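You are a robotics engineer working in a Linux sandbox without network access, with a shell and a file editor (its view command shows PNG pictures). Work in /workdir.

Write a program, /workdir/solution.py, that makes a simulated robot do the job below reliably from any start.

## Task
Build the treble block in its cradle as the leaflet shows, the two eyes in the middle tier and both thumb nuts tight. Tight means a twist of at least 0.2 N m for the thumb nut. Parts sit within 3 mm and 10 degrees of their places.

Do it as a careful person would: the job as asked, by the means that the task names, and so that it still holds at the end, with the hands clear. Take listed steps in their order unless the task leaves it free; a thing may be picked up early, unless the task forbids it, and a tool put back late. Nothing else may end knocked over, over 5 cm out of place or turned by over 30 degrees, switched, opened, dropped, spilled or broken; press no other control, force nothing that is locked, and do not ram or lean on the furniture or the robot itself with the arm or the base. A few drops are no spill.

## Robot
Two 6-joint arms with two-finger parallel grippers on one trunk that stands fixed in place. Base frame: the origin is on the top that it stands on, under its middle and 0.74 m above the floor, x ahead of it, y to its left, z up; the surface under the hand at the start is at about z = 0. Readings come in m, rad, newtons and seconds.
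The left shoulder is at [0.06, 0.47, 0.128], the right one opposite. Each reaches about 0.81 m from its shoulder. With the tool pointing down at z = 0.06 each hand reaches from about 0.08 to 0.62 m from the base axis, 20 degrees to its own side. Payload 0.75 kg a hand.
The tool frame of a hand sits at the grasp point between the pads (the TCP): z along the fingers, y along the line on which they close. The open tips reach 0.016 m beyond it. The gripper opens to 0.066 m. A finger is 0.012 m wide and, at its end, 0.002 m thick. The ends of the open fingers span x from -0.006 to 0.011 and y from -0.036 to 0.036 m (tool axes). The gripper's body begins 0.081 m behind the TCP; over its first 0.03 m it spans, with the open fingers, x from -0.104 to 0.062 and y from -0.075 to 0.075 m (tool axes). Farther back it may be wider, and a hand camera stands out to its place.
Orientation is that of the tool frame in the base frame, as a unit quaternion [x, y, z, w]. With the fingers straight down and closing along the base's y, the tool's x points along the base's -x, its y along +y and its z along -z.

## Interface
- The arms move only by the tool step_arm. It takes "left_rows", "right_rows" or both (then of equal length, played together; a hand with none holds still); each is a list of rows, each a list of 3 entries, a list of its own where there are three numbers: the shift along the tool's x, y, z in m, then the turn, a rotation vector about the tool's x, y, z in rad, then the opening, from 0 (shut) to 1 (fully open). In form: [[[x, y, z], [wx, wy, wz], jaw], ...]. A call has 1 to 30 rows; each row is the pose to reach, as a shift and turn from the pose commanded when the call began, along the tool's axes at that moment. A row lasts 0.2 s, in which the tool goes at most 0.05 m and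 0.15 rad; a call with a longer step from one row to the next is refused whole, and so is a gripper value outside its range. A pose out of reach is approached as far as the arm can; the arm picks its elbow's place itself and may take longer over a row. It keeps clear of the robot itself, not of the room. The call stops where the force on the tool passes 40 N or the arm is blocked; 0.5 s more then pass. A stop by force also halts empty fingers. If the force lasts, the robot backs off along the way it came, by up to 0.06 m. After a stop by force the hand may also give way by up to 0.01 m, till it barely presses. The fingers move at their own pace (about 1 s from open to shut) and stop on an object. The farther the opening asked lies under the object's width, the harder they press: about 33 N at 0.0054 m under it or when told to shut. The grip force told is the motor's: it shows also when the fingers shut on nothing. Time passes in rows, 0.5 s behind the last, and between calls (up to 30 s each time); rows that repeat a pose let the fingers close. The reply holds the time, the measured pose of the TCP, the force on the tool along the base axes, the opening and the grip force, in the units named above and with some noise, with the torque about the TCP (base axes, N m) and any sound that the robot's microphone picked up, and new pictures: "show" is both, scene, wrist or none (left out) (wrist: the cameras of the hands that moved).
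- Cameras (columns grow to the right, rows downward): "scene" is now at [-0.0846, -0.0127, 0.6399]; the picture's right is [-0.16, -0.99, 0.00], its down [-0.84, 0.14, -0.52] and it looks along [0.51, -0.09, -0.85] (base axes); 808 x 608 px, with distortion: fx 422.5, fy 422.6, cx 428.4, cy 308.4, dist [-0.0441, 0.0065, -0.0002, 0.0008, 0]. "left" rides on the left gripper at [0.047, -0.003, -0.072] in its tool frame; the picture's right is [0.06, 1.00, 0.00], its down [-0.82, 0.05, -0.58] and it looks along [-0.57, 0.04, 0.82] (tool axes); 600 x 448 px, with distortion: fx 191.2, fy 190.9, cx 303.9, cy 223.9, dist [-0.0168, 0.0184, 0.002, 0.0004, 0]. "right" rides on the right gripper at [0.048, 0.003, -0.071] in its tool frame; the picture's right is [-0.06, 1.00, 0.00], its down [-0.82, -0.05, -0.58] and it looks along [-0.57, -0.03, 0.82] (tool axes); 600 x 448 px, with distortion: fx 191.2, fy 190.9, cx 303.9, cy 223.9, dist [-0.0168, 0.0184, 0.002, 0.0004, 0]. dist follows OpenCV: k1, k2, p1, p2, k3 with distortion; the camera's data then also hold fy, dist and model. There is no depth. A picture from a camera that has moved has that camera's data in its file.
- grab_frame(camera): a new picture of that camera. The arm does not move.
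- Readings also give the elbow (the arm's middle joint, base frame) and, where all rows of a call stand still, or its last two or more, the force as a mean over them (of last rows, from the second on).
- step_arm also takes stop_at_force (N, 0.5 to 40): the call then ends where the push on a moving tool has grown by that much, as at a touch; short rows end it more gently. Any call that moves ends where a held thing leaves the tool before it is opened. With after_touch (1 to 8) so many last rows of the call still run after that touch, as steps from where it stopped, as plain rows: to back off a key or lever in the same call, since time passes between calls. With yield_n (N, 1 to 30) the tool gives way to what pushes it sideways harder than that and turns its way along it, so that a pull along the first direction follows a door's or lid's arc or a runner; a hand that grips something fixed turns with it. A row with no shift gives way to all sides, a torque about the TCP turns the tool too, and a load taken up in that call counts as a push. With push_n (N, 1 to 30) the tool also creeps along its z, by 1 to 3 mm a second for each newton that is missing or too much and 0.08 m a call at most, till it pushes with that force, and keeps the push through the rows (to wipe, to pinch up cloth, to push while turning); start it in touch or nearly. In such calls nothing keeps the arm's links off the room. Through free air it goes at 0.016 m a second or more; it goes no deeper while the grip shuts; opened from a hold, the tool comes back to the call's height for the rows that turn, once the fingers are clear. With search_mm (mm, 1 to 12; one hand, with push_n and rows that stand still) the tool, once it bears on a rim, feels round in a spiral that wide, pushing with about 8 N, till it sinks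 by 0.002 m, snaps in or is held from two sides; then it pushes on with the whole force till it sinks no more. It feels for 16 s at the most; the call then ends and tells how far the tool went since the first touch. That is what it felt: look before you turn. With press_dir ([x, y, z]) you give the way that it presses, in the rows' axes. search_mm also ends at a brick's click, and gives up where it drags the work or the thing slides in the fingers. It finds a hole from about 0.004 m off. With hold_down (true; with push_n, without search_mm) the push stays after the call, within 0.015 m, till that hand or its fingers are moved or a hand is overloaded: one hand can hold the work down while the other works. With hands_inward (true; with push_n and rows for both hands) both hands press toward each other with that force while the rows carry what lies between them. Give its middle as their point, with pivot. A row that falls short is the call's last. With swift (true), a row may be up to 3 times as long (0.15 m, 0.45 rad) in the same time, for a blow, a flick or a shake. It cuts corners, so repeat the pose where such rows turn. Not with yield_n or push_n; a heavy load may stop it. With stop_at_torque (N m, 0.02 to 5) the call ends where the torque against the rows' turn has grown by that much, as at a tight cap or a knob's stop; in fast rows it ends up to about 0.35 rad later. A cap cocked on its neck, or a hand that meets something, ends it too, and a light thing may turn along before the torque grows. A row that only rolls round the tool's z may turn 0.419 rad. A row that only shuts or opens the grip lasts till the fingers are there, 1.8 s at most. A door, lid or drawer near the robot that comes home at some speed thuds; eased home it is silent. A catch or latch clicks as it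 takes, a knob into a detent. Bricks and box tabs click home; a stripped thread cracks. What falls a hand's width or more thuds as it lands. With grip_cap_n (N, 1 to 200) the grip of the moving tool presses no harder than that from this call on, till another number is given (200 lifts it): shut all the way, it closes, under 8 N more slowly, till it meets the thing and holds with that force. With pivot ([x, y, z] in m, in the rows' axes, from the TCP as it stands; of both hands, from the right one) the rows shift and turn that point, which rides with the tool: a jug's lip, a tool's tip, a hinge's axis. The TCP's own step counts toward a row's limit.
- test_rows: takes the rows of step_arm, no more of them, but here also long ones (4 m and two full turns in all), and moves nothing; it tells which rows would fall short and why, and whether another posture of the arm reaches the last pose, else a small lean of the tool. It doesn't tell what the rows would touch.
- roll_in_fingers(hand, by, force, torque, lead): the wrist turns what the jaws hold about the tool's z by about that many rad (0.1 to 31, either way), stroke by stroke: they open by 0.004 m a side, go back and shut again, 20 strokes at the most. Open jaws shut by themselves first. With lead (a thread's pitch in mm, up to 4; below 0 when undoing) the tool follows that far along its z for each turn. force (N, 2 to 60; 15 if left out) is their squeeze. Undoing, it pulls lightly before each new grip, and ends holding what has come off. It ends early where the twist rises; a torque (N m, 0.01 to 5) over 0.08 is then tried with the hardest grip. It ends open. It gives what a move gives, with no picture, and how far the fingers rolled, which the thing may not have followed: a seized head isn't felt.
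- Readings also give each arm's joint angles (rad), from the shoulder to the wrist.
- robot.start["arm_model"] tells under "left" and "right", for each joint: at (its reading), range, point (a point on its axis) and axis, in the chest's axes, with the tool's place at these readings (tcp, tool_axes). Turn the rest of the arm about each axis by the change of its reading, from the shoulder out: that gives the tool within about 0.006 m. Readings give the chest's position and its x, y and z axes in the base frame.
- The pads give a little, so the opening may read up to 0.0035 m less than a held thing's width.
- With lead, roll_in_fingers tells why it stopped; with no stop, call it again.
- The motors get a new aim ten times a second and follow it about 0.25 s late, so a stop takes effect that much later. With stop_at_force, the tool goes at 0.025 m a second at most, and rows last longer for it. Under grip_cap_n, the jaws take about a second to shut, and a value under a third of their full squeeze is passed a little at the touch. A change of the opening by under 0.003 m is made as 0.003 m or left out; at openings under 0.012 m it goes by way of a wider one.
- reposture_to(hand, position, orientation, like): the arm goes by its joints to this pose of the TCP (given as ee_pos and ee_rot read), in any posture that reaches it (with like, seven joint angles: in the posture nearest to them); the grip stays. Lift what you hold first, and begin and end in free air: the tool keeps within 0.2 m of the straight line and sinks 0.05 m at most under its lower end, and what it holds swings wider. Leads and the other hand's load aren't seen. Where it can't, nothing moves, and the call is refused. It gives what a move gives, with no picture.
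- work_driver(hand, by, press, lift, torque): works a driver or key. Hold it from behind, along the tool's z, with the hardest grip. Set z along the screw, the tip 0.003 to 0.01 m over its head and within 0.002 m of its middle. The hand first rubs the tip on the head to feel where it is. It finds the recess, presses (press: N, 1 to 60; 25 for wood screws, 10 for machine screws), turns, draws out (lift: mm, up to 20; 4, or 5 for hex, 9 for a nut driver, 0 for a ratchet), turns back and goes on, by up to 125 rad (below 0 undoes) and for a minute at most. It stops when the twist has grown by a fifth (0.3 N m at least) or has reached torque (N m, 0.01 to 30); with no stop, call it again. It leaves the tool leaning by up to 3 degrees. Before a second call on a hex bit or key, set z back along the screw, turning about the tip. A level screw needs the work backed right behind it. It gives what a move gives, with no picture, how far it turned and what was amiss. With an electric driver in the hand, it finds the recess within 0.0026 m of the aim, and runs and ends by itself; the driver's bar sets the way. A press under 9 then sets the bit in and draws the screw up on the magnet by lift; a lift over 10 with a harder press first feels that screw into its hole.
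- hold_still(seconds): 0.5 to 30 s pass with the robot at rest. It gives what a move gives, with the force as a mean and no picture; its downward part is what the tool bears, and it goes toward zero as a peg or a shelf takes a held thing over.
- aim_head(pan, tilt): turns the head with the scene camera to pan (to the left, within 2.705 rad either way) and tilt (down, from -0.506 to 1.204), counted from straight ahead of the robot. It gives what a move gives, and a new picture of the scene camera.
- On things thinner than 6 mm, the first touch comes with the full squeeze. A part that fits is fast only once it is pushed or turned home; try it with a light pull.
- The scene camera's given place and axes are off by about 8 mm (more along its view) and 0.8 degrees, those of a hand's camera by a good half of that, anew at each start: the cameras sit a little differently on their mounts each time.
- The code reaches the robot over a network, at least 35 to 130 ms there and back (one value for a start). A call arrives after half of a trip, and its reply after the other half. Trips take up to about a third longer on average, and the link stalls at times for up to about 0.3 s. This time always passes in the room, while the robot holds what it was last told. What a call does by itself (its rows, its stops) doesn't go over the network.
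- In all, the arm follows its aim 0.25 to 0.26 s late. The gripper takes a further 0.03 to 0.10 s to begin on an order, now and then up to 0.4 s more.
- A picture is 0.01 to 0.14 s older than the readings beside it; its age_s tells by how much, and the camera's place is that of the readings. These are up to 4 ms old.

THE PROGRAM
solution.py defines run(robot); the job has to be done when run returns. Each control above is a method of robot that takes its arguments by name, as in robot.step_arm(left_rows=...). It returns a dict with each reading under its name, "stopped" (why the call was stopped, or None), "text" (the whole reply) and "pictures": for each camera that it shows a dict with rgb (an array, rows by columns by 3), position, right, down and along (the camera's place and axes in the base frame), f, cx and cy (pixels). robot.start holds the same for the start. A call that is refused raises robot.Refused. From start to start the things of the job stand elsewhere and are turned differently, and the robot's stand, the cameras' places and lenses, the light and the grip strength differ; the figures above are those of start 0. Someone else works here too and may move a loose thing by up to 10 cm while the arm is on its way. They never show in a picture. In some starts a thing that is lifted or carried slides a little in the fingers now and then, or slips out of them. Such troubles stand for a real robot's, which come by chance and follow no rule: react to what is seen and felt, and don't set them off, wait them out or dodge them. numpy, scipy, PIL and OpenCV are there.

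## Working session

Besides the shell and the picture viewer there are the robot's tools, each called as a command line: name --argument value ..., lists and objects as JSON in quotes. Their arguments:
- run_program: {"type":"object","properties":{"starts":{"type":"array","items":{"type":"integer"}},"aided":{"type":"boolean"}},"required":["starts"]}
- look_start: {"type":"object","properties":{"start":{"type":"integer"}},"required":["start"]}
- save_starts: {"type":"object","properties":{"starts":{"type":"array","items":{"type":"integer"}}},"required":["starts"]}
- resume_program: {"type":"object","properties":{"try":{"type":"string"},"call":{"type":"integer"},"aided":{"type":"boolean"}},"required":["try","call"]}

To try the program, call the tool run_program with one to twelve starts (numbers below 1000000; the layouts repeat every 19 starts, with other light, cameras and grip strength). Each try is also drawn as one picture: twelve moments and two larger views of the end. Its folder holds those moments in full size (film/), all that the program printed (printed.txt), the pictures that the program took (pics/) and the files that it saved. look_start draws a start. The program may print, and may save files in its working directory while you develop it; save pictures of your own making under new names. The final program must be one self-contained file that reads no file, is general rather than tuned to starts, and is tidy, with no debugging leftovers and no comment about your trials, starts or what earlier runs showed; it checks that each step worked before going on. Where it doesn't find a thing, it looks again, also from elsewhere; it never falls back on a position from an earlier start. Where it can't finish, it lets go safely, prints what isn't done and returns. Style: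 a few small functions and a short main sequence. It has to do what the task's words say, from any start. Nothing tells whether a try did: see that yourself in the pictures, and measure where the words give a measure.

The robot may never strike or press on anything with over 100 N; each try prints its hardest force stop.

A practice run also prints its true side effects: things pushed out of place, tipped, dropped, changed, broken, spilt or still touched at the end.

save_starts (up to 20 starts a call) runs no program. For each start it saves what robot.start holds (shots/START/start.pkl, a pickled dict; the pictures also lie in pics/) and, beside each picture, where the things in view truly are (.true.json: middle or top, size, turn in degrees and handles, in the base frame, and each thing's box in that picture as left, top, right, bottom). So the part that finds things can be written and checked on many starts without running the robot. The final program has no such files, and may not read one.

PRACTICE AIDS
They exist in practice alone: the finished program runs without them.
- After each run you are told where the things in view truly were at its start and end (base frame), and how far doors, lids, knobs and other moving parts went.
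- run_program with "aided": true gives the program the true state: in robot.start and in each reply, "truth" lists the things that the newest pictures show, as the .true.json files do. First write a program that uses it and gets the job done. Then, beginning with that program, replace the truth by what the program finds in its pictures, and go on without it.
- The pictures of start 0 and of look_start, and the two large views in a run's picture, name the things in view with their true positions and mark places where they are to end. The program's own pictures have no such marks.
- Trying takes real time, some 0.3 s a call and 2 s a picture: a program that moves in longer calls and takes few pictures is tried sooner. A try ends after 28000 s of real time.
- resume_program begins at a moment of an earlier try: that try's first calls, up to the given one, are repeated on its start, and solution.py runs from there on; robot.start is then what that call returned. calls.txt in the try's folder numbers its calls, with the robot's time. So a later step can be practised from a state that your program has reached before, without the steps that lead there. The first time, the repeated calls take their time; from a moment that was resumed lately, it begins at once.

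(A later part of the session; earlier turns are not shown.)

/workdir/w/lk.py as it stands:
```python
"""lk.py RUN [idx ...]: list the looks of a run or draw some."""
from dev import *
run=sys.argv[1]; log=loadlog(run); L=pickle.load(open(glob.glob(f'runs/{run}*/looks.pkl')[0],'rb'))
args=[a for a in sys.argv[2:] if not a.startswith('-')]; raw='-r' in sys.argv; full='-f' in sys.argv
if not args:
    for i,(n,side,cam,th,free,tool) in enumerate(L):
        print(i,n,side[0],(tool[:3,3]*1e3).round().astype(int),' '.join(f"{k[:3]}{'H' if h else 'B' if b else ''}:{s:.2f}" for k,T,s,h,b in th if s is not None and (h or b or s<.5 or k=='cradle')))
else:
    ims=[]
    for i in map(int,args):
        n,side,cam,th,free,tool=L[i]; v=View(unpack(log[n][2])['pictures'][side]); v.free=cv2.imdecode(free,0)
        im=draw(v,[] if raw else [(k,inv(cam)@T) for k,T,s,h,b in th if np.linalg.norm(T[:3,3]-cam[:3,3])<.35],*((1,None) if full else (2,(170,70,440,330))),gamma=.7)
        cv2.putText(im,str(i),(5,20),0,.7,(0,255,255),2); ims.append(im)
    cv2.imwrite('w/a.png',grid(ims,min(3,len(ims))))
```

```bash
cd /workdir; cat s/h_work.py s/z_main.py; cat w/log2.py
```

```text
# ---------------------------------------------------------------- the leaflet's steps

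LEFT, MIDDLE, RIGHT = 1, 0, -1
TIER, PARTITION, SHEAVE, THREAD_START = 17 * MM, 10 * MM, 16 * MM, 102 * MM
PAST_RIM = 6.5 * MM  # a part that is caught on a rim does not seem to sink as far as this


def steps():
    """Kind, place along the block and height over the bolted cheek's underside, in the leaflet's order."""
    found, z = [("bolted cheek", MIDDLE, 0)], CHEEK_TOP
    for left, right, lid in (("wooden spacer", "wooden spacer", "partition"), ("small eye", "large eye", "partition"),
                             ("wooden spacer", "wooden spacer", "strapped cheek")):
        found += [(left, LEFT, z), (right, RIGHT, z), ("bush", MIDDLE, z), ("sheave", MIDDLE, z), (lid, MIDDLE, z + TIER)]
        z += TIER + PARTITION
    return found + [("nut", LEFT, THREAD_START), ("nut", RIGHT, THREAD_START)]


def seat_for(world, kind, side, z):
    if kind == "bolted cheek":
        return Seat(flat(z=BOARD), world.one("cradle"), (6 * MM,))
    cheek = world.one("bolted cheek")
    T = flat(yaw=np.pi * (side * cheek.T[1, 0] < 0)) @ flat(abs(side) * BOLT * MM, z=z)
    if kind == "nut":  # at the end of its reach the hand has to lean a little
        away = min((((cheek.T @ T)[:3, 3] - shoulder(s)) * [1, 1, 0] for s in SIDES), key=np.linalg.norm)
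        lean = np.cross(away, UP) * max(0, 1 - 0.552 / np.linalg.norm(away)) / HAND
        T = T @ twist(np.r_[0, 0, 0, lean @ (cheek.T @ T)[:3, :3]])
    rims = {"nut": (STUD_TOP - z,), "bush": (POST_TOP - z,), "sheave": (POST_TOP - z, SHEAVE)}
    return Seat(T, cheek, rims.get(kind, (STUD_TOP - z, POST_TOP - z)))


# ---------------------------------------------------------------- taking and putting

def offset(thing, T):
    """How far the thing is from T: sideways at the worse of its ends, upward, and by its tilt."""
    reach = 0.046 if LOOKS_ALIKE[thing.kind] == 2 else 0.007 * (LOOKS_ALIKE[thing.kind] == 1)
    seen = inv(T) @ thing.place()
    ends = apply(seen, np.array([[reach, 0, 0], [-reach, 0, 0]]))
    return np.hypot(ends[:, 0] - [reach, -reach], ends[:, 1]).max(), seen[2, 3], np.arccos(min(1, seen[2, 2]))


def like_turned(seat, thing):
    """Of the turns of the seat that look alike, the one nearest to the part's."""
    step = 2 * np.pi / LOOKS_ALIKE[thing.kind]
    return seat.turned(step * round(yaw_of(inv(seat.place()) @ thing.place()) / step))


def is_threaded(thing, seat):
    """Whether the part is on the posts or in the cradle, so that it cannot be carried off."""
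    near = seat.base is not None and gap(thing.place(), seat.place()) < 8 * MM
    return near and offset(thing, seat.place())[1] < seat.rims[0] - 3 * MM


def is_nearly_home(thing, seat):
    """Whether the part is better let go than held on to. A sheave may sit tight from the top of its bush on."""
    top = seat.rims[-1] + 2 * MM if thing.kind == "sheave" else min(FARTHEST_DROP, seat.rims[-1] - PAST_RIM)
    return offset(thing, seat.place())[1] < top


def is_seated(thing, T):
    aside, high, tilt = offset(thing, T)
    return aside < 3 * MM and high < 2.5 * MM and tilt < 0.06


def grasp(world, way):
    """Comes down on the part, checking that it is still there, and shuts the fingers on it."""
    arm, thing = way.arm, way.thing
    hold, arm.jaw = inv(thing.T) @ way.tool, way.grip.opening
    world.make_room(arm)
    arm.travel(arm.joints_for(shifted(way.tool, UP * (HOVER + 0.015))), world.relief())
    for height in (HOVER, 0, 0, 0, 0):
        arm.come_down(shifted(thing.T @ hold, UP * height), 0.015 if height else 0.03, show=True)
        shares = world.look(arm)
        if shares.get(thing, 0) < (0.35 if height else 0.3):
            world.forget(thing)
            raise Trouble(f"the {thing.kind} is not where it was")
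        if height and world.forget_moved(arm.view, arm.camera, shares):
            raise Trouble("things have been moved")
        miss = arm.tool()[:3, 3] - (thing.T @ hold)[:3, 3]
        print("  pick", (miss / MM - UP * height / MM).round(1), "share %.2f" % shares[thing])  #DBG
        if np.hypot(*miss[:2]) < 2 * MM and miss[2] < 1.5 * MM:
            break
    else:
        raise Trouble(f"the fingers do not get round the {thing.kind}")
    way.haven, thing.share = arm.tool(), shares[thing]
    arm.set_jaw(0)
    print("  width %.1f of %.1f" % (arm.width / MM, way.grip.width / MM), arm.reply[arm.side + "_grasp_force"])  #DBG
    if not -5 * MM < arm.width - way.grip.width < 2 * MM:
        world.forget(thing)
        raise Trouble(f"the {thing.kind} is not between the fingers")
    world.belief.attach(thing, arm)
    world.belief.doubt(thing, spread((1.5, 1.5, 0.2), (8, 8, 50)), keep=1)


def carry(world, arm, seat):
    """Lifts the part, and brings it close to the place over its seat."""
    arm.line(shifted(arm.tool(arm.goal), UP * 0.03), show=True)
    watch_load(world, arm, reach=7)
    above = seat.place(seat.rims[0] + 0.02) @ inv(arm.load.T)
    aside = (shoulder(arm.side) * [1, 0.3, 0] - above[:3, 3]) * [1, 1, 0]
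    near = shifted(above, 0.06 * aside / np.linalg.norm(aside) + UP * 0.012)
    arm.travel(arm.joints_for(near), world.relief(), show=True)
    watch_load(world, arm)


def watch_load(world, arm, reach=4):
    """Takes in a picture of what the hand holds, which may have slid since the last one."""
    thing = arm.load
    world.belief.doubt(thing, adjoint(inv(thing.T)) * spread(0.1, (2, 5, 2)), keep=1)
    share = world.look(arm, reach=reach).get(thing, 0)
    if share < 0.8 * thing.share:
        world.belief.doubt(thing, adjoint(inv(thing.T)) * spread((4, 0.5, 4), (15, 120, 30)), keep=1)
        before = thing.T  #DBG
        for wide in (20, 6):
            world.track(arm.view, arm.camera, [thing], wide)
        print("slid?", thing.kind, "%.2f %.2f" % (thing.share, share), (untwist(thing.T @ inv(before)) * 1e3).round(1))  #DBG
        share = world.look(arm).get(thing, 0)
    if share < 0.45:
        raise Trouble(f"the {thing.kind} has slipped")
    thing.share = share


def line_up(world, arm, seat, height, tolerance):
    """Comes down to this height over the seat, again and again, till the part is right above it."""
    for attempt in range(10):
        arm.come_down(seat.place(height) @ inv(arm.load.T), 0.01, show=True)
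        watch_load(world, arm)
        print("  line %.0f" % (height / MM), (untwist(inv(seat.place(height)) @ arm.load.place()) * 1e3).round(1), "%.2f" % arm.load.share)  #DBG
        aside, _, tilt = offset(arm.load, seat.place(height))
        if aside < tolerance * (1 + attempt / 6) and tilt < 0.03:
            return
    raise Trouble(f"the {arm.load.kind} cannot be lined up")


def lower(world, arm, seat, height):
    """Lowers the part to this height over its seat, by steps short enough to press but lightly if it catches."""
    thing, start = arm.load, offset(arm.load, seat.place())[1]
    for step in np.linspace(start, height, int(abs(start - height) / 0.02) + 2)[1:]:
        T, radii = seat.place(step), [2.5 * MM, 4.5 * MM]
        if thing.kind == "nut":
            arm.sink(max(0, offset(thing, T)[1]))
        else:
            arm.line(T @ inv(thing.T), step=4 * MM)
        print("  lower %.0f" % (step / MM), (untwist(inv(T) @ thing.place()) * 1e3).round(1), np.round(arm.reply[arm.side + "_contact_force"], 1))  #DBG
        for attempt in range(4):
            high = offset(thing, T)[1]
            if high > 2.5 * MM and not arm.is_borne():
                arm.bear_down(min(high, 4 * MM))
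                print("  bear", (untwist(inv(T) @ thing.place()) * 1e3).round(1), np.round(arm.reply[arm.side + "_contact_force"], 1))  #DBG
            elif high > 3.5 * MM and radii and not is_nearly_home(thing, seat):
                arm.wiggle(radii.pop(0), show=True)
                watch_load(world, arm)
                print("wiggle", thing.kind, "%.0f %.1f" % (step / MM, high / MM), (untwist(inv(T) @ thing.place()) * 1e3).round(1), np.round(arm.reply[arm.side + "_contact_force"], 1))  #DBG
        _, high, tilt = offset(thing, T)
        if high > 3.5 * MM or tilt > 0.05:
            return False
    return True


def thread_on(world, arm, seat, drop):
    """Brings the held part down past each rim. Once past the last one, it is not lifted again."""
    for attempt in range(8):
        height = offset(arm.load, seat.place())[1]
        ahead = [rim for rim in seat.rims if rim - PAST_RIM < height]
        if ahead:
            if ahead[0] < seat.rims[0] and height > ahead[0] + 0.02:
                lower(world, arm, seat, ahead[0] + 0.014)
            line_up(world, arm, seat, ahead[0] + 4 * MM, 2 * MM if seat.base is None else MM if ahead[1:] else 0.6 * MM)
        height = max(drop, ahead[0] - 10 * MM) if ahead else drop
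        went_down = lower(world, arm, seat, height)
        if not ahead or (height == drop if went_down else is_nearly_home(arm.load, seat)):
            return
    raise Trouble(f"the {arm.load.kind} catches on its way down")


def let_go(world, arm, opening, T):
    """Opens the hand on a part that is to lie at T, and sees that it does."""
    thing = arm.load
    arm.set_jaw(opening)
    thing.T, thing.holder, arm.load = T, None, None
    world.belief.doubt(thing, spread((1, 1, 2), (20, 20, 40)))
    arm.line(shifted(arm.tool(arm.goal), UP * 0.014), show=True)
    share = world.look(arm).get(thing, 0)
    print("  put", (untwist(inv(T) @ thing.T) * 1e3).round(1), "share %.2f" % share)  #DBG
    if share < 0.5 or not is_seated(thing, T):
        raise Trouble(f"the {thing.kind} does not lie in its place")


def move(world, take, give, seat):
    """Takes a part and puts it on its seat, which may be a place on the table."""
    arm, thing = take.arm, take.thing
    grasp(world, take)
    if is_threaded(thing, seat):
        seat = like_turned(seat, thing)
    else:
        seat = seat.turned(give.yaw - take.yaw)
        carry(world, arm, seat)
    thread_on(world, arm, seat, give.drop)
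    if seat.base and thing.kind != "bolted cheek":
        world.belief.doubt(seat.base, spread((0.5, 0.5, 0), (0.5, 0.5, 8)), keep=1)
    if seat.base and thing.kind == "nut":
        screw_on(world, arm, thing, seat)
    else:
        let_go(world, arm, take.grip.opening, seat.place())
    thing.built = seat.base is not None
    if not thing.built:
        thing.T = upright(thing.T)
        world.belief.doubt(thing, LYING)
    arm.line(shifted(arm.tool(arm.goal), UP * (seat.rims[0] + 0.012)), step=0.015)


# ---------------------------------------------------------------- the thumb nuts

STROKE, TIGHT, WRIST_FRICTION = 2.7, 0.2, 0.055
ON_NUT = next(grip for grip in GRIPS["nut"] if grip.is_straight)


def grip_anew(world, arm, nut, angle):
    """Opens the fingers, turns the wrist back, and centres the hand on the nut. Tells if the nut is in sight."""
    arm.jaw = ON_NUT.opening
    arm.roll(angle, 0.41, show=True)
    world.belief.doubt(nut, spread((0.6, 0.6, 1), (5, 5, 0)), keep=1)
    share = world.look(arm, reach=6).get(nut, 0)
    miss = arm.tool()[:3, 3] - nut.T[:3, 3] - UP * ON_NUT.tool[2, 3]
    print("  regrip", (miss / MM).round(1), "share %.2f" % share, "z %.1f" % (nut.T[2, 3] / MM))  #DBG
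    if np.hypot(*miss[:2]) > 1.5 * MM or abs(miss[2]) > 2.5 * MM:
        arm.come_down(pose(arm.tool(arm.goal)[:3, :3], arm.tool()[:3, 3] - miss), 0.006)
    return share > 0.35


def run_down(arm, run):
    """One stroke of the wrist, slower near the end of the thread. Tells if a twist has ended it."""
    arm.jaw = 0
    arm.sink(0.7 * MM if run > 0.5 * MM else 2 * MM)
    try:
        arm.roll(STROKE, 0.41 if run < 2.8 * MM else 0.21, stop_at_torque=0.75 * TIGHT)
    except Stopped:
        return True
    return False


def tighten(arm):
    """Turns on slowly till the fingers slip. Returns the twist that they have put on the nut."""
    arm.jaw, twists = 0, []
    for _ in range(7):
        arm.roll(arm.command[5] + 0.04, 0.05)
        twists.append(-np.dot(arm.reply[arm.side + "_wrist_torque"], arm.tool()[:3, 2]) - WRIST_FRICTION)
        print("  twist %.2f lag %.0f w %.1f" % (twists[-1], (arm.command[5] - arm.q[5]) * 1e3, arm.width / MM), (arm.tool()[:3, 3] / MM).round(1), arm.reply[arm.side + "_grasp_force"])  #DBG
    return np.convolve(twists, np.ones(3) / 3, "valid").max()


def screw_on(world, arm, nut, seat):
    """Runs a nut that sits on its stud down the thread, stroke by stroke, and tightens it."""
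    resists, twists = False, [0]
    nut.T = upright(nut.place(), nut.place()[2, 3])
    nut.holder = arm.load = None
    world.belief.doubt(nut, spread(1, (10, 10, 0)))
    for stroke in range(20):
        if arm.jaw > 0 or stroke:
            felt = abs(arm.width - ON_NUT.width) < 4 * MM
            if not grip_anew(world, arm, nut, 0.17 * len(twists) - 0.17 - STROKE) and not felt:
                raise Trouble("the nut is not on its stud")
        run = seat.place()[2, 3] - nut.T[2, 3]
        if resists and run > 2.5 * MM:
            twists.append(tighten(arm))
            resists = twists[-1] > TIGHT / 2
        else:
            resists = run_down(arm, run)
        print("  stroke", stroke, resists, "q %.2f lag %.0f w %.1f" % (arm.q[5], (arm.command[5] - arm.q[5]) * 1e3, arm.width / MM), arm.reply[arm.side + "_contact_force"], arm.reply[arm.side + "_wrist_torque"])  #DBG
        if max(twists) > TIGHT * (1.4 if len(twists) < 5 else 1.1):
            print("tight after", stroke, "%.1f" % (run / MM), np.round(twists[1:], 2), arm.reply[arm.side + "_grasp_force"])  #DBG
            arm.set_jaw(ON_NUT.opening)
            return
    raise Failure("the nut does not get tight")


# ---------------------------------------------------------------- after a mishap

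def free_hand(world, way, seat):
    """Lets go of what the hand holds, on the posts if it is there and else on the table, and raises the hand."""
    arm, thing = way.arm, way.arm.load
    if thing:
        arm.set_jaw(0)
        if arm.width > 5 * MM and not is_threaded(thing, seat):
            arm.travel(arm.joints_for(shifted(way.haven, UP * HOVER)), world.relief())
            arm.come_down(shifted(way.haven, UP * 2 * MM), 0.02)
        thing.T = thing.place()
        thing.holder = arm.load = None
        world.forget(thing)
    arm.set_jaw(max(way.grip.opening, arm.width + PLAY))
    arm.rise(0.03, show=True)


def come_onto(world, arm, kind, seat, opening, height):
    """Brings the empty hand down over a seat, the fingers this wide apart, as if to take a part at this height."""
    relief, grips = world.relief(), [ON_NUT] if kind == "nut" else GRIPS[kind]
    way = cheapest([Way(arm, grip, 24, seat.place(height), relief, 0.02, 0.01) for grip in grips], 1)
    if not way:
        raise Trouble(f"the {kind} is out of reach")
    arm.jaw = opening
    world.make_room(arm)
    arm.travel(arm.joints_for(shifted(way[0].tool, UP * 0.02)), relief)
    arm.come_down(way[0].tool, 0.015)


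def press_home(world, arm, sheave, seat):
    """Works a sheave that sits tight on its bush down with the fingertips, turning it to and fro."""
    high = offset(sheave, seat.place())[1]
    come_onto(world, arm, "sheave", seat, 34 * MM, high + SHEAVE + 2 * MM)
    centre = seat.place()
    start, phases = inv(centre) @ arm.tool(arm.goal), np.linspace(0, 1, 29)
    path = [centre @ flat(yaw=0.2 * np.sin(4 * np.pi * t), z=-0.018 * min(1, 2.5 * t)) @ start for t in phases]
    arm.follow([arm.joints_for(T) for T in path])
    print("pressed", "%.1f" % (high / MM), (arm.tool()[:3, 3] - path[0][:3, 3]).round(4), np.round(arm.reply[arm.side + "_contact_force"], 1))  #DBG
    arm.rise(0.04)


def find_on_posts(world, way, seat):
    """Looks for a part that has left the hand over its seat, and finishes the step if the part is nearly there."""
    kind, tilts = way.thing.kind, 0.2 * np.array([[0, 0], [1, 0], [-1, 0], [0, 1], [0, -1]])
    starts = [seat.place(height) @ twist(np.r_[0, 0, 0, tilt, 0])
              for height in np.arange(-4 * MM, seat.rims[0] + 4 * MM, 4 * MM) for tilt in tilts]
    for attempt in range(4):
        world.forget(way.thing)
        thing = world.examine(kind, seat.place(SIGHT_LEVEL)[:3, 3], starts)
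        way.thing = thing or way.thing
        if not thing or not is_threaded(thing, seat):
            return
        print("on posts", kind, (untwist(inv(seat.place()) @ thing.T) * 1e3).round(1))  #DBG
        if kind == "nut":
            come_onto(world, way.arm, kind, seat, ON_NUT.opening, offset(thing, seat.place())[1])
            screw_on(world, way.arm, thing, seat)
        thing.built = kind == "nut" or is_seated(thing, like_turned(seat, thing).place())
        if thing.built or kind != "sheave" or offset(thing, seat.place())[1] > SHEAVE - 2 * MM or attempt == 3:
            return
        press_home(world, way.arm, thing, seat)


def recover(world, way, seat):
    """Frees the hand and finds out where things are now."""
    free_hand(world, way, seat)
    first = way.arm
    if gap(way.thing.T, seat.place()) < 0.025 and not way.thing.built:
        find_on_posts(world, way, seat)
        first = None
    if first or world.missing():
        world.recount(first)


# ---------------------------------------------------------------- one step of the leaflet

def candidates(world, kind, last):
    """The parts to choose from: first any that does not lie flat on the table, then the one moved last."""
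    if not world.loose(kind):
        world.recount()
    things = world.loose(kind)
    if not things:
        raise Failure(f"no {kind} was found")
    astray = [thing for thing in things if tilt_of(thing.T) > 0.1 or thing.T[2, 3] > 4 * MM]
    return astray[:1] or [thing for thing in things if last and thing is last.thing] or things


def fit_part(world, kind, side, z):
    """Brings a part of this kind to its seat, by way of the table where one grip will not do."""
    built, take, upset, failed = sum(thing.built for thing in world.things), None, False, []
    for attempt in range(20):
        seat = seat_for(world, kind, side, z)
        try:
            if upset:
                recover(world, take, seat)
                upset = False
            elif tilt_of((things := candidates(world, kind, take))[0].T) > FALLEN:
                take, haven = plan_righting(world, things[0])
                grasp(world, take)
                take.haven, upset = haven, True
            else:
                take, give, to = plan_move(world, things, seat, failed)
                move(world, take, give, to)
        except Trouble as trouble:
            print("Trying again, as", trouble)
            failed.append(take)
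            upset = take is not None
        if sum(thing.built for thing in world.things) > built and not upset:
            return
    raise Failure(f"the {kind} cannot be got into its place")


def leave(world):
    """Opens the hands and takes them clear."""
    for arm in world.arms:
        try:
            arm.load = None
            arm.set_jaw(arm.width + 2 * PLAY)
            world.park(arm)
        except Stopped as trouble:
            print(trouble)


def run(robot):
    world, to_do = World(robot), steps()
    try:
        world.survey()
        while to_do:
            fit_part(world, *to_do[0])
            to_do.pop(0)
        print("The block is built and both nuts are tight.")
    except (Failure, robot.Refused) as trouble:
        print(f"Stopped, as {trouble}. Not fitted:", ", ".join(step[0] for step in to_do))
    leave(world)

# ---- dev wrapper
import pickle as _pk, io as _io, time as _tm
np.set_printoptions(precision=3, suppress=True, linewidth=170)
class Logged:
    def __init__(s, robot):
        s._r=robot; s.start=robot.start; s.Refused=robot.Refused; s.log=[('start',{},s._strip(robot.start),None)]; s.base=0
    def _strip(s,r):
        r=dict(r)
        r['pictures']={c:{k:(cv2.imencode('.png',v,[cv2.IMWRITE_PNG_COMPRESSION,1])[1] if k=='rgb' else v) for k,v in p.items()} for c,p in r.get('pictures',{}).items()}
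        return r
    def __getattr__(s,name):
        f=getattr(s._r,name)
        def call(**kw):
            r=f(**kw); s.log.append((name,kw,s._strip(r),None)); return r
        return call
CLASSES={k:v for k,v in globals().items() if isinstance(v,type)}
LOOKS=[]; STATES={}; DETAIL=[]
def _debug(w,arm,shares):
    cam=arm.camera.place()
    LOOKS.append((len(w.robot.log)-1 if hasattr(w.robot,'log') else 0,arm.side,cam,[(t.kind,t.place(),shares.get(t),bool(t.holder),t.built) for t in w.things],cv2.imencode('.png',arm.view.free)[1],arm.tool()))
World.debug=_debug
class _P(_pk.Pickler):
    def persistent_id(s,o):
        if isinstance(o,Logged): return 'robot'
        if isinstance(o,View): return 'none'
        if isinstance(o,dict) and 'pictures' in o: return 'reply'
        if isinstance(o,type) and CLASSES.get(o.__name__) is o: return o.__name__
class _U(_pk.Unpickler):
    def persistent_load(s,n): return {'robot':ROBOT,'none':None,'reply':ROBOT.start}[n] if n in('robot','none','reply') else CLASSES[n]
_fit=fit_part; _steps=steps; _print=print
def print(*a):
    line=' '.join(map(str,a)); DETAIL.append(f'[{ROBOT.base+len(ROBOT.log)-1} L{len(LOOKS)-1}] {line}')
    if not line.startswith(('  ','plan','left [','right [','table','poor')): _print(DETAIL[-1])
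def fit_part(world,*step):
    f=_io.BytesIO(); _P(f).dump(world); k=_steps().index(step); STATES[k]=(ROBOT.base+len(ROBOT.log)-1,f.getvalue()); print('  STEP',k,step[0])
    CUR[0]=k
    return _fit(world,*step)
CUR=[0]; FAULTS={}; FAULT_X=.36; _carry=carry
def carry(world,arm,seat):
    f=FAULTS.pop(CUR[0],None) if world.one('cradle').T[0,3]<FAULT_X else None
    if not f: return _carry(world,arm,seat)
    arm.line(shifted(arm.tool(arm.goal),UP*.03)); rel=world.relief()
    above=seat.place(seat.rims[0]+.02)@inv(arm.load.T); T=arm.tool(arm.goal+f[0]*(arm.joints_for(above)-arm.goal)); T[2,3]=max(T[2,3],f[2])
    c=[T@pose(turn(ax,s*np.radians(f[1]))) for ax in(1,0) for s in(1,-1)]; T=max(c,key=lambda T:min(room_to_limits(arm.joints_for(T)),.3))
    while not rel.passes(apply(T,arm.cloud())): T=shifted(T,UP*.005)
    arm.travel(arm.joints_for(T),rel); print('PRACTICE DROP',arm.load.kind,arm.load.place()[:3,3].round(3)); arm.set_jaw(OPENING); arm.set_jaw(0)
    raise Stopped('practice drop')
_run=run
def run(robot):
    global ROBOT,World,steps
    ROBOT=Logged(robot); t=_tm.time()
    if robot.start['t']>0:
        ROBOT.base,blob=RESUME; w=_U(_io.BytesIO(blob)).load(); w.survey=lambda:None; World=lambda r:w; steps=lambda:_steps()[RESUME_STEP:]
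        for a in w.arms: a.read(robot.start); a.push=np.zeros(6)
        type(w).survey=lambda s:None; del w.survey
    try: _run(ROBOT)
    except Trouble as e: print('TROUBLE',e)
    finally:
        _pk.dump(ROBOT.log,open('log.pkl','wb')); _pk.dump(LOOKS,open('looks.pkl','wb')); _pk.dump(STATES,open('states.pkl','wb'))
        open('detail.txt','w').write('\n'.join(DETAIL)+'\n'); _print('real %.0f cpu %.0f'%(_tm.time()-t,_tm.process_time()))
```

```bash
cd /workdir; ls runs | tail -8; ./mk from 029_start41 14; grep -n "STEP" runs/029_start41*/detail.txt; nproc; free -g; df -h /workdir | tail -1
```

```text
024_start12
025_start12
026_start12
027_start12
028_start35
028_start40
029_start41
029_start47
029_start41 call 313
4:[34 L-1]   STEP 0 bolted cheek
13:[48 L6]   STEP 1 wooden spacer
27:[67 L13]   STEP 2 wooden spacer
47:[93 L24]   STEP 3 bush
60:[110 L31]   STEP 4 sheave
73:[128 L38]   STEP 5 partition
86:[144 L45]   STEP 6 small eye
99:[163 L52]   STEP 7 large eye
113:[182 L60]   STEP 8 bush
126:[201 L68]   STEP 9 sheave
139:[219 L76]   STEP 10 partition
154:[242 L86]   STEP 11 wooden spacer
166:[262 L94]   STEP 12 wooden spacer
186:[299 L108]   STEP 13 bush
197:[313 L115]   STEP 14 sheave
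334:[486 L182]   STEP 15 strapped cheek
347:[506 L191]   STEP 16 nut
408:[591 L214]   STEP 17 nut
2
               total        used        free      shared  buff/cache   available
Mem:               3           0           3           0           0           3
Swap:              0           0           0
/dev/vda        252G  3.1G   79G   4% /
```

resume_program --try "029_start41" --call 313 --aided true

```text
start 41: the program ran to its end; ended at 6088 s after 942 calls; force stops 0; side effects: none; picture: runs/030_start41/film.png
truly, at the start (base frame, m): bolted cheek middle [0.55, 0.389, 0.054], turned -78.0 degrees; wooden spacer middle [0.151, -0.149, 0.009], turned 14.0 degrees; wooden spacer middle [0.317, -0.021, 0.009], turned -26.0 degrees; sheave bush middle [0.383, -0.305, 0.008], turned 72.0 degrees; block sheave middle [0.294, -0.322, 0.008], turned 13.0 degrees; block partition middle [0.509, 0.075, 0.005], turned -152.0 degrees; large eye spacer middle [0.459, 0.197, 0.009], turned 10.0 degrees; small eye spacer middle [0.236, 0.094, 0.009], turned -155.0 degrees; sheave bush middle [0.512, -0.23, 0.008], turned -2.0 degrees; block sheave middle [0.272, -0.454, 0.008], turned -135.0 degrees; block partition middle [0.49, -0.104, 0.005], turned -121.0 degrees; wooden spacer middle [0.157, 0.223, 0.009], turned 127.0 degrees; wooden spacer middle [0.135, 0.34, 0.009], turned 35.0 degrees; sheave bush middle [0.258, -0.03, 0.008], turned 26.0 degrees; block sheave middle [0.501, -0.381, 0.008], turned -63.0 degrees; strapped cheek middle [0.331, 0.17, 0.007], turned -79.0 degrees
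truly, at the end (base frame, m): bolted cheek middle [0.389, -0.02, 0.066], turned -90.0 degrees; wooden spacer middle [0.389, -0.068, 0.032], turned -91.0 degrees; wooden spacer middle [0.39, 0.03, 0.086], turned 91.0 degrees; block sheave middle [0.389, -0.019, 0.032], turned -106.0 degrees; block partition middle [0.39, -0.02, 0.073], turned 90.0 degrees; large eye spacer middle [0.39, -0.088, 0.059], turned -90.0 degrees; small eye spacer middle [0.389, 0.042, 0.059], turned 91.0 degrees; block sheave middle [0.39, -0.019, 0.059], turned 135.0 degrees; block partition middle [0.39, -0.019, 0.046], turned -90.0 degrees; wooden spacer middle [0.389, 0.03, 0.032], turned 90.0 degrees; wooden spacer middle [0.39, -0.069, 0.086], turned -90.0 degrees; block sheave middle [0.39, -0.019, 0.099], turned -137.0 degrees; strapped cheek middle [0.331, 0.17, 0.007], turned -79.0 degrees; thumb nut middle [0.199, -0.224, 0.007], turned 178.0 degrees; thumb nut middle [0.395, -0.213, 0.007], turned -170.0 degrees
 examine sheave [ 0.163 -0.45   0.021]
[999 L289] Trying again, as the right arm was held up: out of reach
[1001 L289] examine sheave [ 0.388 -0.016  0.086]
[1007 L290] examine sheave [ 0.076 -0.366  0.043]
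[1009 L291] examine sheave [ 0.389 -0.015  0.113]
[1016 L294] examine sheave [0.145 0.532 0.062]
[1022 L298] examine sheave [0.412 0.001 0.086]
[1031 L301] examine sheave [ 0.409 -0.038  0.085]
[1045 L308] examine sheave [ 0.163 -0.451  0.021]
[1047 L308] Trying again, as the right arm was held up: out of reach
[1049 L308] examine sheave [ 0.388 -0.016  0.086]
[1055 L309] examine sheave [ 0.076 -0.366  0.043]
[1057 L310] examine sheave [ 0.389 -0.015  0.113]
[1064 L313] examine sheave [0.144 0.533 0.061]
[1070 L317] examine sheave [0.411 0.002 0.086]
[1081 L322] examine sheave [ 0.372 -0.036  0.085]
[1085 L323] examine sheave [ 0.41  -0.026  0.085]
[1095 L328] examine sheave [ 0.163 -0.451  0.02 ]
[1097 L328] Trying again, as the right arm was held up: out of reach
[1099 L328] examine sheave [ 0.388 -0.016  0.086]
[1105 L329] examine sheave [ 0.076 -0.366  0.043]
[1107 L330] examine sheave [ 0.389 -0.015  0.113]
[1114 L333] examine sheave [0.145 0.532 0.063]
[1120 L337] examine sheave [0.411 0.002 0.086]
[1131 L342] examine sheave [ 0.372 -0.035  0.085]
[1135 L343] examine sheave [ 0.411 -0.027  0.085]
[1145 L348] examine sheave [ 0.163 -0.45   0.021]
[1147 L348] Trying again, as the right arm was held up: out of reach
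[1149 L348] examine sheave [ 0.388 -0.016  0.086]
[1155 L349] examine sheave [ 0.076 -0.366  0.043]
[1157 L350] examine sheave [ 0.389 -0.015  0.113]
[1164 L353] examine sheave [0.144 0.533 0.061]
[1170 L357] examine sheave [0.411 0.002 0.086]
[1181 L362] examine sheave [ 0.372 -0.035  0.085]
[1185 L363] examine sheave [ 0.411 -0.026  0.085]
[1195 L368] examine sheave [ 0.163 -0.45   0.021]
[1197 L368] Trying again, as the right arm was held up: out of reach
[1199 L368] examine sheave [ 0.388 -0.016  0.086]
[1205 L369] examine sheave [ 0.076 -0.366  0.043]
[1207 L370] examine sheave [ 0.389 -0.015  0.113]
[1214 L373] examine sheave [0.143 0.534 0.06 ]
[1220 L377] examine sheave [0.411 0.002 0.086]
[1229 L380] examine sheave [ 0.409 -0.038  0.085]
[1237 L383] examine sheave [ 0.367 -0.035  0.085]
[1250 L388] examine sheave [ 0.163 -0.45   0.021]
[1252 L388] Trying again, as the right arm was held up: out of reach
[1252 L388] Stopped, as the sheave cannot be got into its place. Not fitted: sheave, strapped cheek, nut, nut
real 3264 cpu 186
```

```bash
cd /workdir; head -70 runs/030_start41/detail.txt | cut -c1-200; python3 w/lk.py 030 | sed -n 1,22p | cut -c1-220
```

```text
[313 L-1]   STEP 14 sheave
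[313 L-1] plan sheave 1.0 right direct w 52 lean -15 drop 0 take 0.3 put 0.6 [ 0.5  -0.38]
[315 L0]   pick [-0.3  1.1  0.3] share 0.99
[316 L1]   pick [0.2 1.  0.8] share 0.86
[317 L1]   width 49.5 of 51.7 28.3
[320 L4]   line 34 [ 0.1 -0.2 -1.  -1.8 -4.6 -3.9] 0.81
[321 L4]   lower 20 [ 0.2 -0.1 -0.6  3.8 -0.2  1.8] [3.4 4.7 5.4]
[322 L5]   line 20 [ 0.3 -1.2 -2.2 -6.4 -3.   0.2] 0.82
[323 L6]   line 20 [0.2 0.5 0.8 3.2 3.4 0.2] 0.83
[324 L6]   lower 6 [-0.3  1.5  6.5 10.   1.3 -1.3] [ 8.4  9.3 17.5]
[326 L7]   put [ 0.5 -0.4  7.3 -5.6 -5.5  0.1] share 0.49
[326 L7] Trying again, as the sheave does not lie in its place
[328 L7] examine sheave [ 0.388 -0.016  0.086]
[332 L8] examine sheave [ 0.076 -0.366  0.043]
[334 L9] examine sheave [ 0.389 -0.016  0.113]
[341 L12] examine sheave [0.145 0.532 0.06 ]
[347 L16] examine sheave [0.413 0.001 0.085]
[358 L21] examine sheave [ 0.373 -0.035  0.086]
[362 L22] examine sheave [ 0.41  -0.027  0.086]
[372 L27] examine sheave [ 0.162 -0.448  0.02 ]
[386 L37] examine sheave [ 0.076 -0.366  0.043]
[388 L38] examine sheave [ 0.389 -0.015  0.113]
[395 L41] examine sheave [0.145 0.532 0.061]
[401 L45] examine sheave [0.413 0.    0.085]
[412 L50] examine sheave [ 0.372 -0.035  0.086]
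[416 L51] examine sheave [ 0.41  -0.026  0.086]
[426 L56] examine sheave [ 0.163 -0.453  0.021]
[427 L56]   STOP out of reach ["right hand out of reach, approached as far as the arm can: row 28 (row 28: the arm would meet the robot's body; short by 0.01 m and 0.0 rad)"] [0.0, 0.4, 0.04] 0.0661
[428 L56] Trying again, as the right arm was held up: out of reach
[430 L56] examine sheave [ 0.388 -0.016  0.086]
[436 L57] examine sheave [ 0.076 -0.366  0.043]
[438 L58] examine sheave [ 0.389 -0.015  0.113]
[445 L61] examine sheave [0.145 0.532 0.061]
[451 L65] examine sheave [0.413 0.001 0.086]
[462 L70] examine sheave [ 0.373 -0.035  0.086]
[466 L71] examine sheave [ 0.411 -0.026  0.086]
[476 L76] examine sheave [ 0.163 -0.45   0.021]
[477 L76]   STOP out of reach ["right hand out of reach, approached as far as the arm can: row 28 (row 28: the arm would meet the robot's body; short by 0.011 m and 0.0 rad)"] [0.02, 0.33, 0.02] 0.066
[478 L76] Trying again, as the right arm was held up: out of reach
[480 L76] examine sheave [ 0.388 -0.016  0.086]
[486 L77] examine sheave [ 0.076 -0.366  0.043]
[488 L78] examine sheave [ 0.389 -0.015  0.113]
[495 L81] examine sheave [0.145 0.532 0.061]
[501 L85] examine sheave [ 0.413 -0.     0.086]
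[512 L90] examine sheave [ 0.367 -0.034  0.086]
[516 L91] examine sheave [ 0.411 -0.027  0.086]
[526 L96] examine sheave [ 0.163 -0.451  0.021]
[527 L96]   STOP out of reach ["right hand out of reach, approached as far as the arm can: row 28 (row 28: the arm would meet the robot's body; short by 0.01 m and 0.0 rad)"] [0.0, 0.37, 0.03] 0.0661
[528 L96] Trying again, as the right arm was held up: out of reach
[530 L96] examine sheave [ 0.388 -0.016  0.086]
[536 L97] examine sheave [ 0.076 -0.366  0.043]
[538 L98] examine sheave [ 0.389 -0.015  0.113]
[545 L101] examine sheave [0.145 0.531 0.062]
[551 L105] examine sheave [0.413 0.    0.085]
[562 L110] examine sheave [ 0.372 -0.036  0.085]
[566 L111] examine sheave [ 0.411 -0.027  0.085]
[576 L116] examine sheave [ 0.163 -0.452  0.02 ]
[577 L116]   STOP out of reach ["right hand out of reach, approached as far as the arm can: row 28 (row 28: the arm would meet the robot's body; short by 0.01 m and 0.0 rad)"] [-0.04, 0.34, 0.02] 0.06
[578 L116] Trying again, as the right arm was held up: out of reach
[580 L116] examine sheave [ 0.388 -0.016  0.086]
[586 L117] examine sheave [ 0.076 -0.366  0.043]
[588 L118] examine sheave [ 0.389 -0.015  0.113]
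[595 L121] examine sheave [0.145 0.532 0.061]
[601 L125] examine sheave [0.412 0.001 0.086]
[612 L130] examine sheave [ 0.372 -0.036  0.085]
[616 L131] examine sheave [ 0.411 -0.027  0.085]
[626 L136] examine sheave [ 0.163 -0.45   0.021]
[627 L136]   STOP out of reach ["right hand out of reach, approached as far as the arm can: row 28 (row 28: the arm would meet the robot's body; short by 0.01 m and 0.0 rad)"] [0.0, 0.4, -0.02] 0.0661
[628 L136] Trying again, as the right arm was held up: out of reach
[630 L136] examine sheave [ 0.388 -0.016  0.086]
0 2 r [ 505 -377   58] 
1 3 r [ 506 -377   19] 
2 5 r [ 506 -377   49] sheH:0.86
3 6 r [332 -43 161] cra:0.97 sheH:0.84 bolB:0.84
4 7 r [388 -21 130] cra:0.98 sheH:0.81 bolB:0.67
5 9 r [387 -22 115] cra:0.95 sheH:0.82 bolB:0.70
6 10 r [388 -21 118] cra:0.96 sheH:0.83 bolB:0.64
7 13 r [388 -21 119] cra:0.94 she:0.49 bolB:0.59
8 16 r [388 -32 156] cra:0.98 bolB:0.72
9 21 r [  77 -348  111] 
10 24 r [390 -32 180] cra:0.99 bolB:0.00
11 27 l [516 429 182] 
12 28 l [354 429 171] 
13 30 l [156 543 127] 
14 32 l [280 321 211] 
15 33 l [180 200 170] cra:0.97 bolB:0.73
16 34 l [230  36 171] cra:0.99 bolB:0.76
17 38 r [413 -16 152] cra:0.97 bolB:0.70
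18 42 l [371  83 172] cra:0.94 bolB:0.66
19 43 l [322 201 242] cra:0.95 bolB:0.77
20 44 l [329  53 171] cra:0.96 bolB:0.84
21 45 l [361  51 162] cra:0.92 bolB:0.73
```

```bash
cd /workdir; cat w/lk.py; python3 w/lk.py 030 7 8 10 17; cat w/t35.py
```

```text
"""lk.py RUN [idx ...]: list the looks of a run or draw some."""
from dev import *
run=sys.argv[1]; log=loadlog(run); L=pickle.load(open(glob.glob(f'runs/{run}*/looks.pkl')[0],'rb'))
args=[a for a in sys.argv[2:] if not a.startswith('-')]; raw='-r' in sys.argv; full='-f' in sys.argv
if not args:
    for i,(n,side,cam,th,free,tool) in enumerate(L):
        print(i,n,side[0],(tool[:3,3]*1e3).round().astype(int),' '.join(f"{k[:3]}{'H' if h else 'B' if b else ''}:{s:.2f}" for k,T,s,h,b in th if s is not None and (h or b or s<.5 or k=='cradle')))
else:
    ims=[]
    for i in map(int,args):
        n,side,cam,th,free,tool=L[i]; v=View(unpack(log[n][2])['pictures'][side]); v.free=cv2.imdecode(free,0)
        im=draw(v,[] if raw else [(k,inv(cam)@T) for k,T,s,h,b in th if np.linalg.norm(T[:3,3]-cam[:3,3])<.35],*((1,None) if full else (2,(170,70,440,330))),gamma=.7)
        cv2.putText(im,str(i),(5,20),0,.7,(0,255,255),2); ims.append(im)
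    cv2.imwrite('w/a.png',grid(ims,min(3,len(ims))))
"""offline two-view fit: t35.py RUN kind:x:y:idx,idx ..."""
from dev import *
run=sys.argv[1]; log=loadlog(run); L=pickle.load(open(glob.glob(f'runs/{run}*/looks.pkl')[0],'rb'))
class Cam:
    arm=None
    def __init__(s,T): s.T=T
    def place(s): return s.T
ims=[]
for job in sys.argv[2:]:
    kind,x,y,idx=job.split(':'); idx=list(map(int,idx.split(','))); spot=np.array([float(x),float(y),0])
    w=World.__new__(World); w.table=TABLE; w.leaflet=None
    w.things=[Thing(k,T) for k,T,s,h,b in L[idx[0]][3] if not(k==kind and gap(T,flat(*spot[:2]))<.04 and not b)]
    relief=w.relief(); shots=[]; tables=[]; starts=[]; t0=time.time()
    for i in idx:
        n,side,cam,th,free,tool=L[i]; v=View(unpack(log[n][2])['pictures'][side]); v.free=cv2.imdecode(free,0)
        shots.append((v,cam)); tables.append(w.unexplained(v,Cam(cam)))
        spots=[relief.meets(tables[-1].eye,b) for b in tables[-1].blobs(kind)]
        near=[s for s in spots if np.hypot(*(s-spot)[:2])<.04]; print(' blobs',len(spots),np.round(near,3).tolist())
        if near: starts+=likely_poses(tables[-1],relief,kind,near[0])
    t1=time.time(); q,T=w.best_pose(shots,tables,kind,starts) if starts else (0,None); print(' time %.1f %.1f'%(t1-t0,time.time()-t1))
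    for v,cam in shots: ims.append(draw(v,[(kind,inv(cam)@T)] if T is not None else [],1.5,(150,40,450,340),gamma=.7))
cv2.imwrite('w/a.png',grid(ims,min(4,len(ims))))
import os
if os.environ.get('TRUE'):
    T=flat(*eval(os.environ['TRUE'])); others=[(t.kind,t.T) for t in w.things if gap(t.T,T)<.12]
    print('true',[fit_edges([s],kind,T,spread(.01,.01),(2,),others)[1] for s in shots],[t.match(kind,T,np.array([1,1]))[1] for t in tables])
    T2,s=fit_edges(shots,kind,T,spread(3,100),(4,3,2,2),others); print(T2[:3,3],np.degrees(tilt_of(T2)),s); w.best_pose(shots,tables,kind,[T])
    print(sorted((round(np.degrees(tilt_of(S))),*(S[:3,3]*1e3).round()) for S in starts)[:12])
    ims=[draw(v,[(kind,inv(cam)@T2)]*k,6,(lambda u:(int(u[0])-35,int(u[1])-35,int(u[0])+35,int(u[1])+35))(v.pixels(apply(inv(cam),T[:3,3]+UP*.008))),gamma=.7) for v,cam in shots for k in (0,1)]
    cv2.imwrite('w/a.png',grid(ims,4))
```

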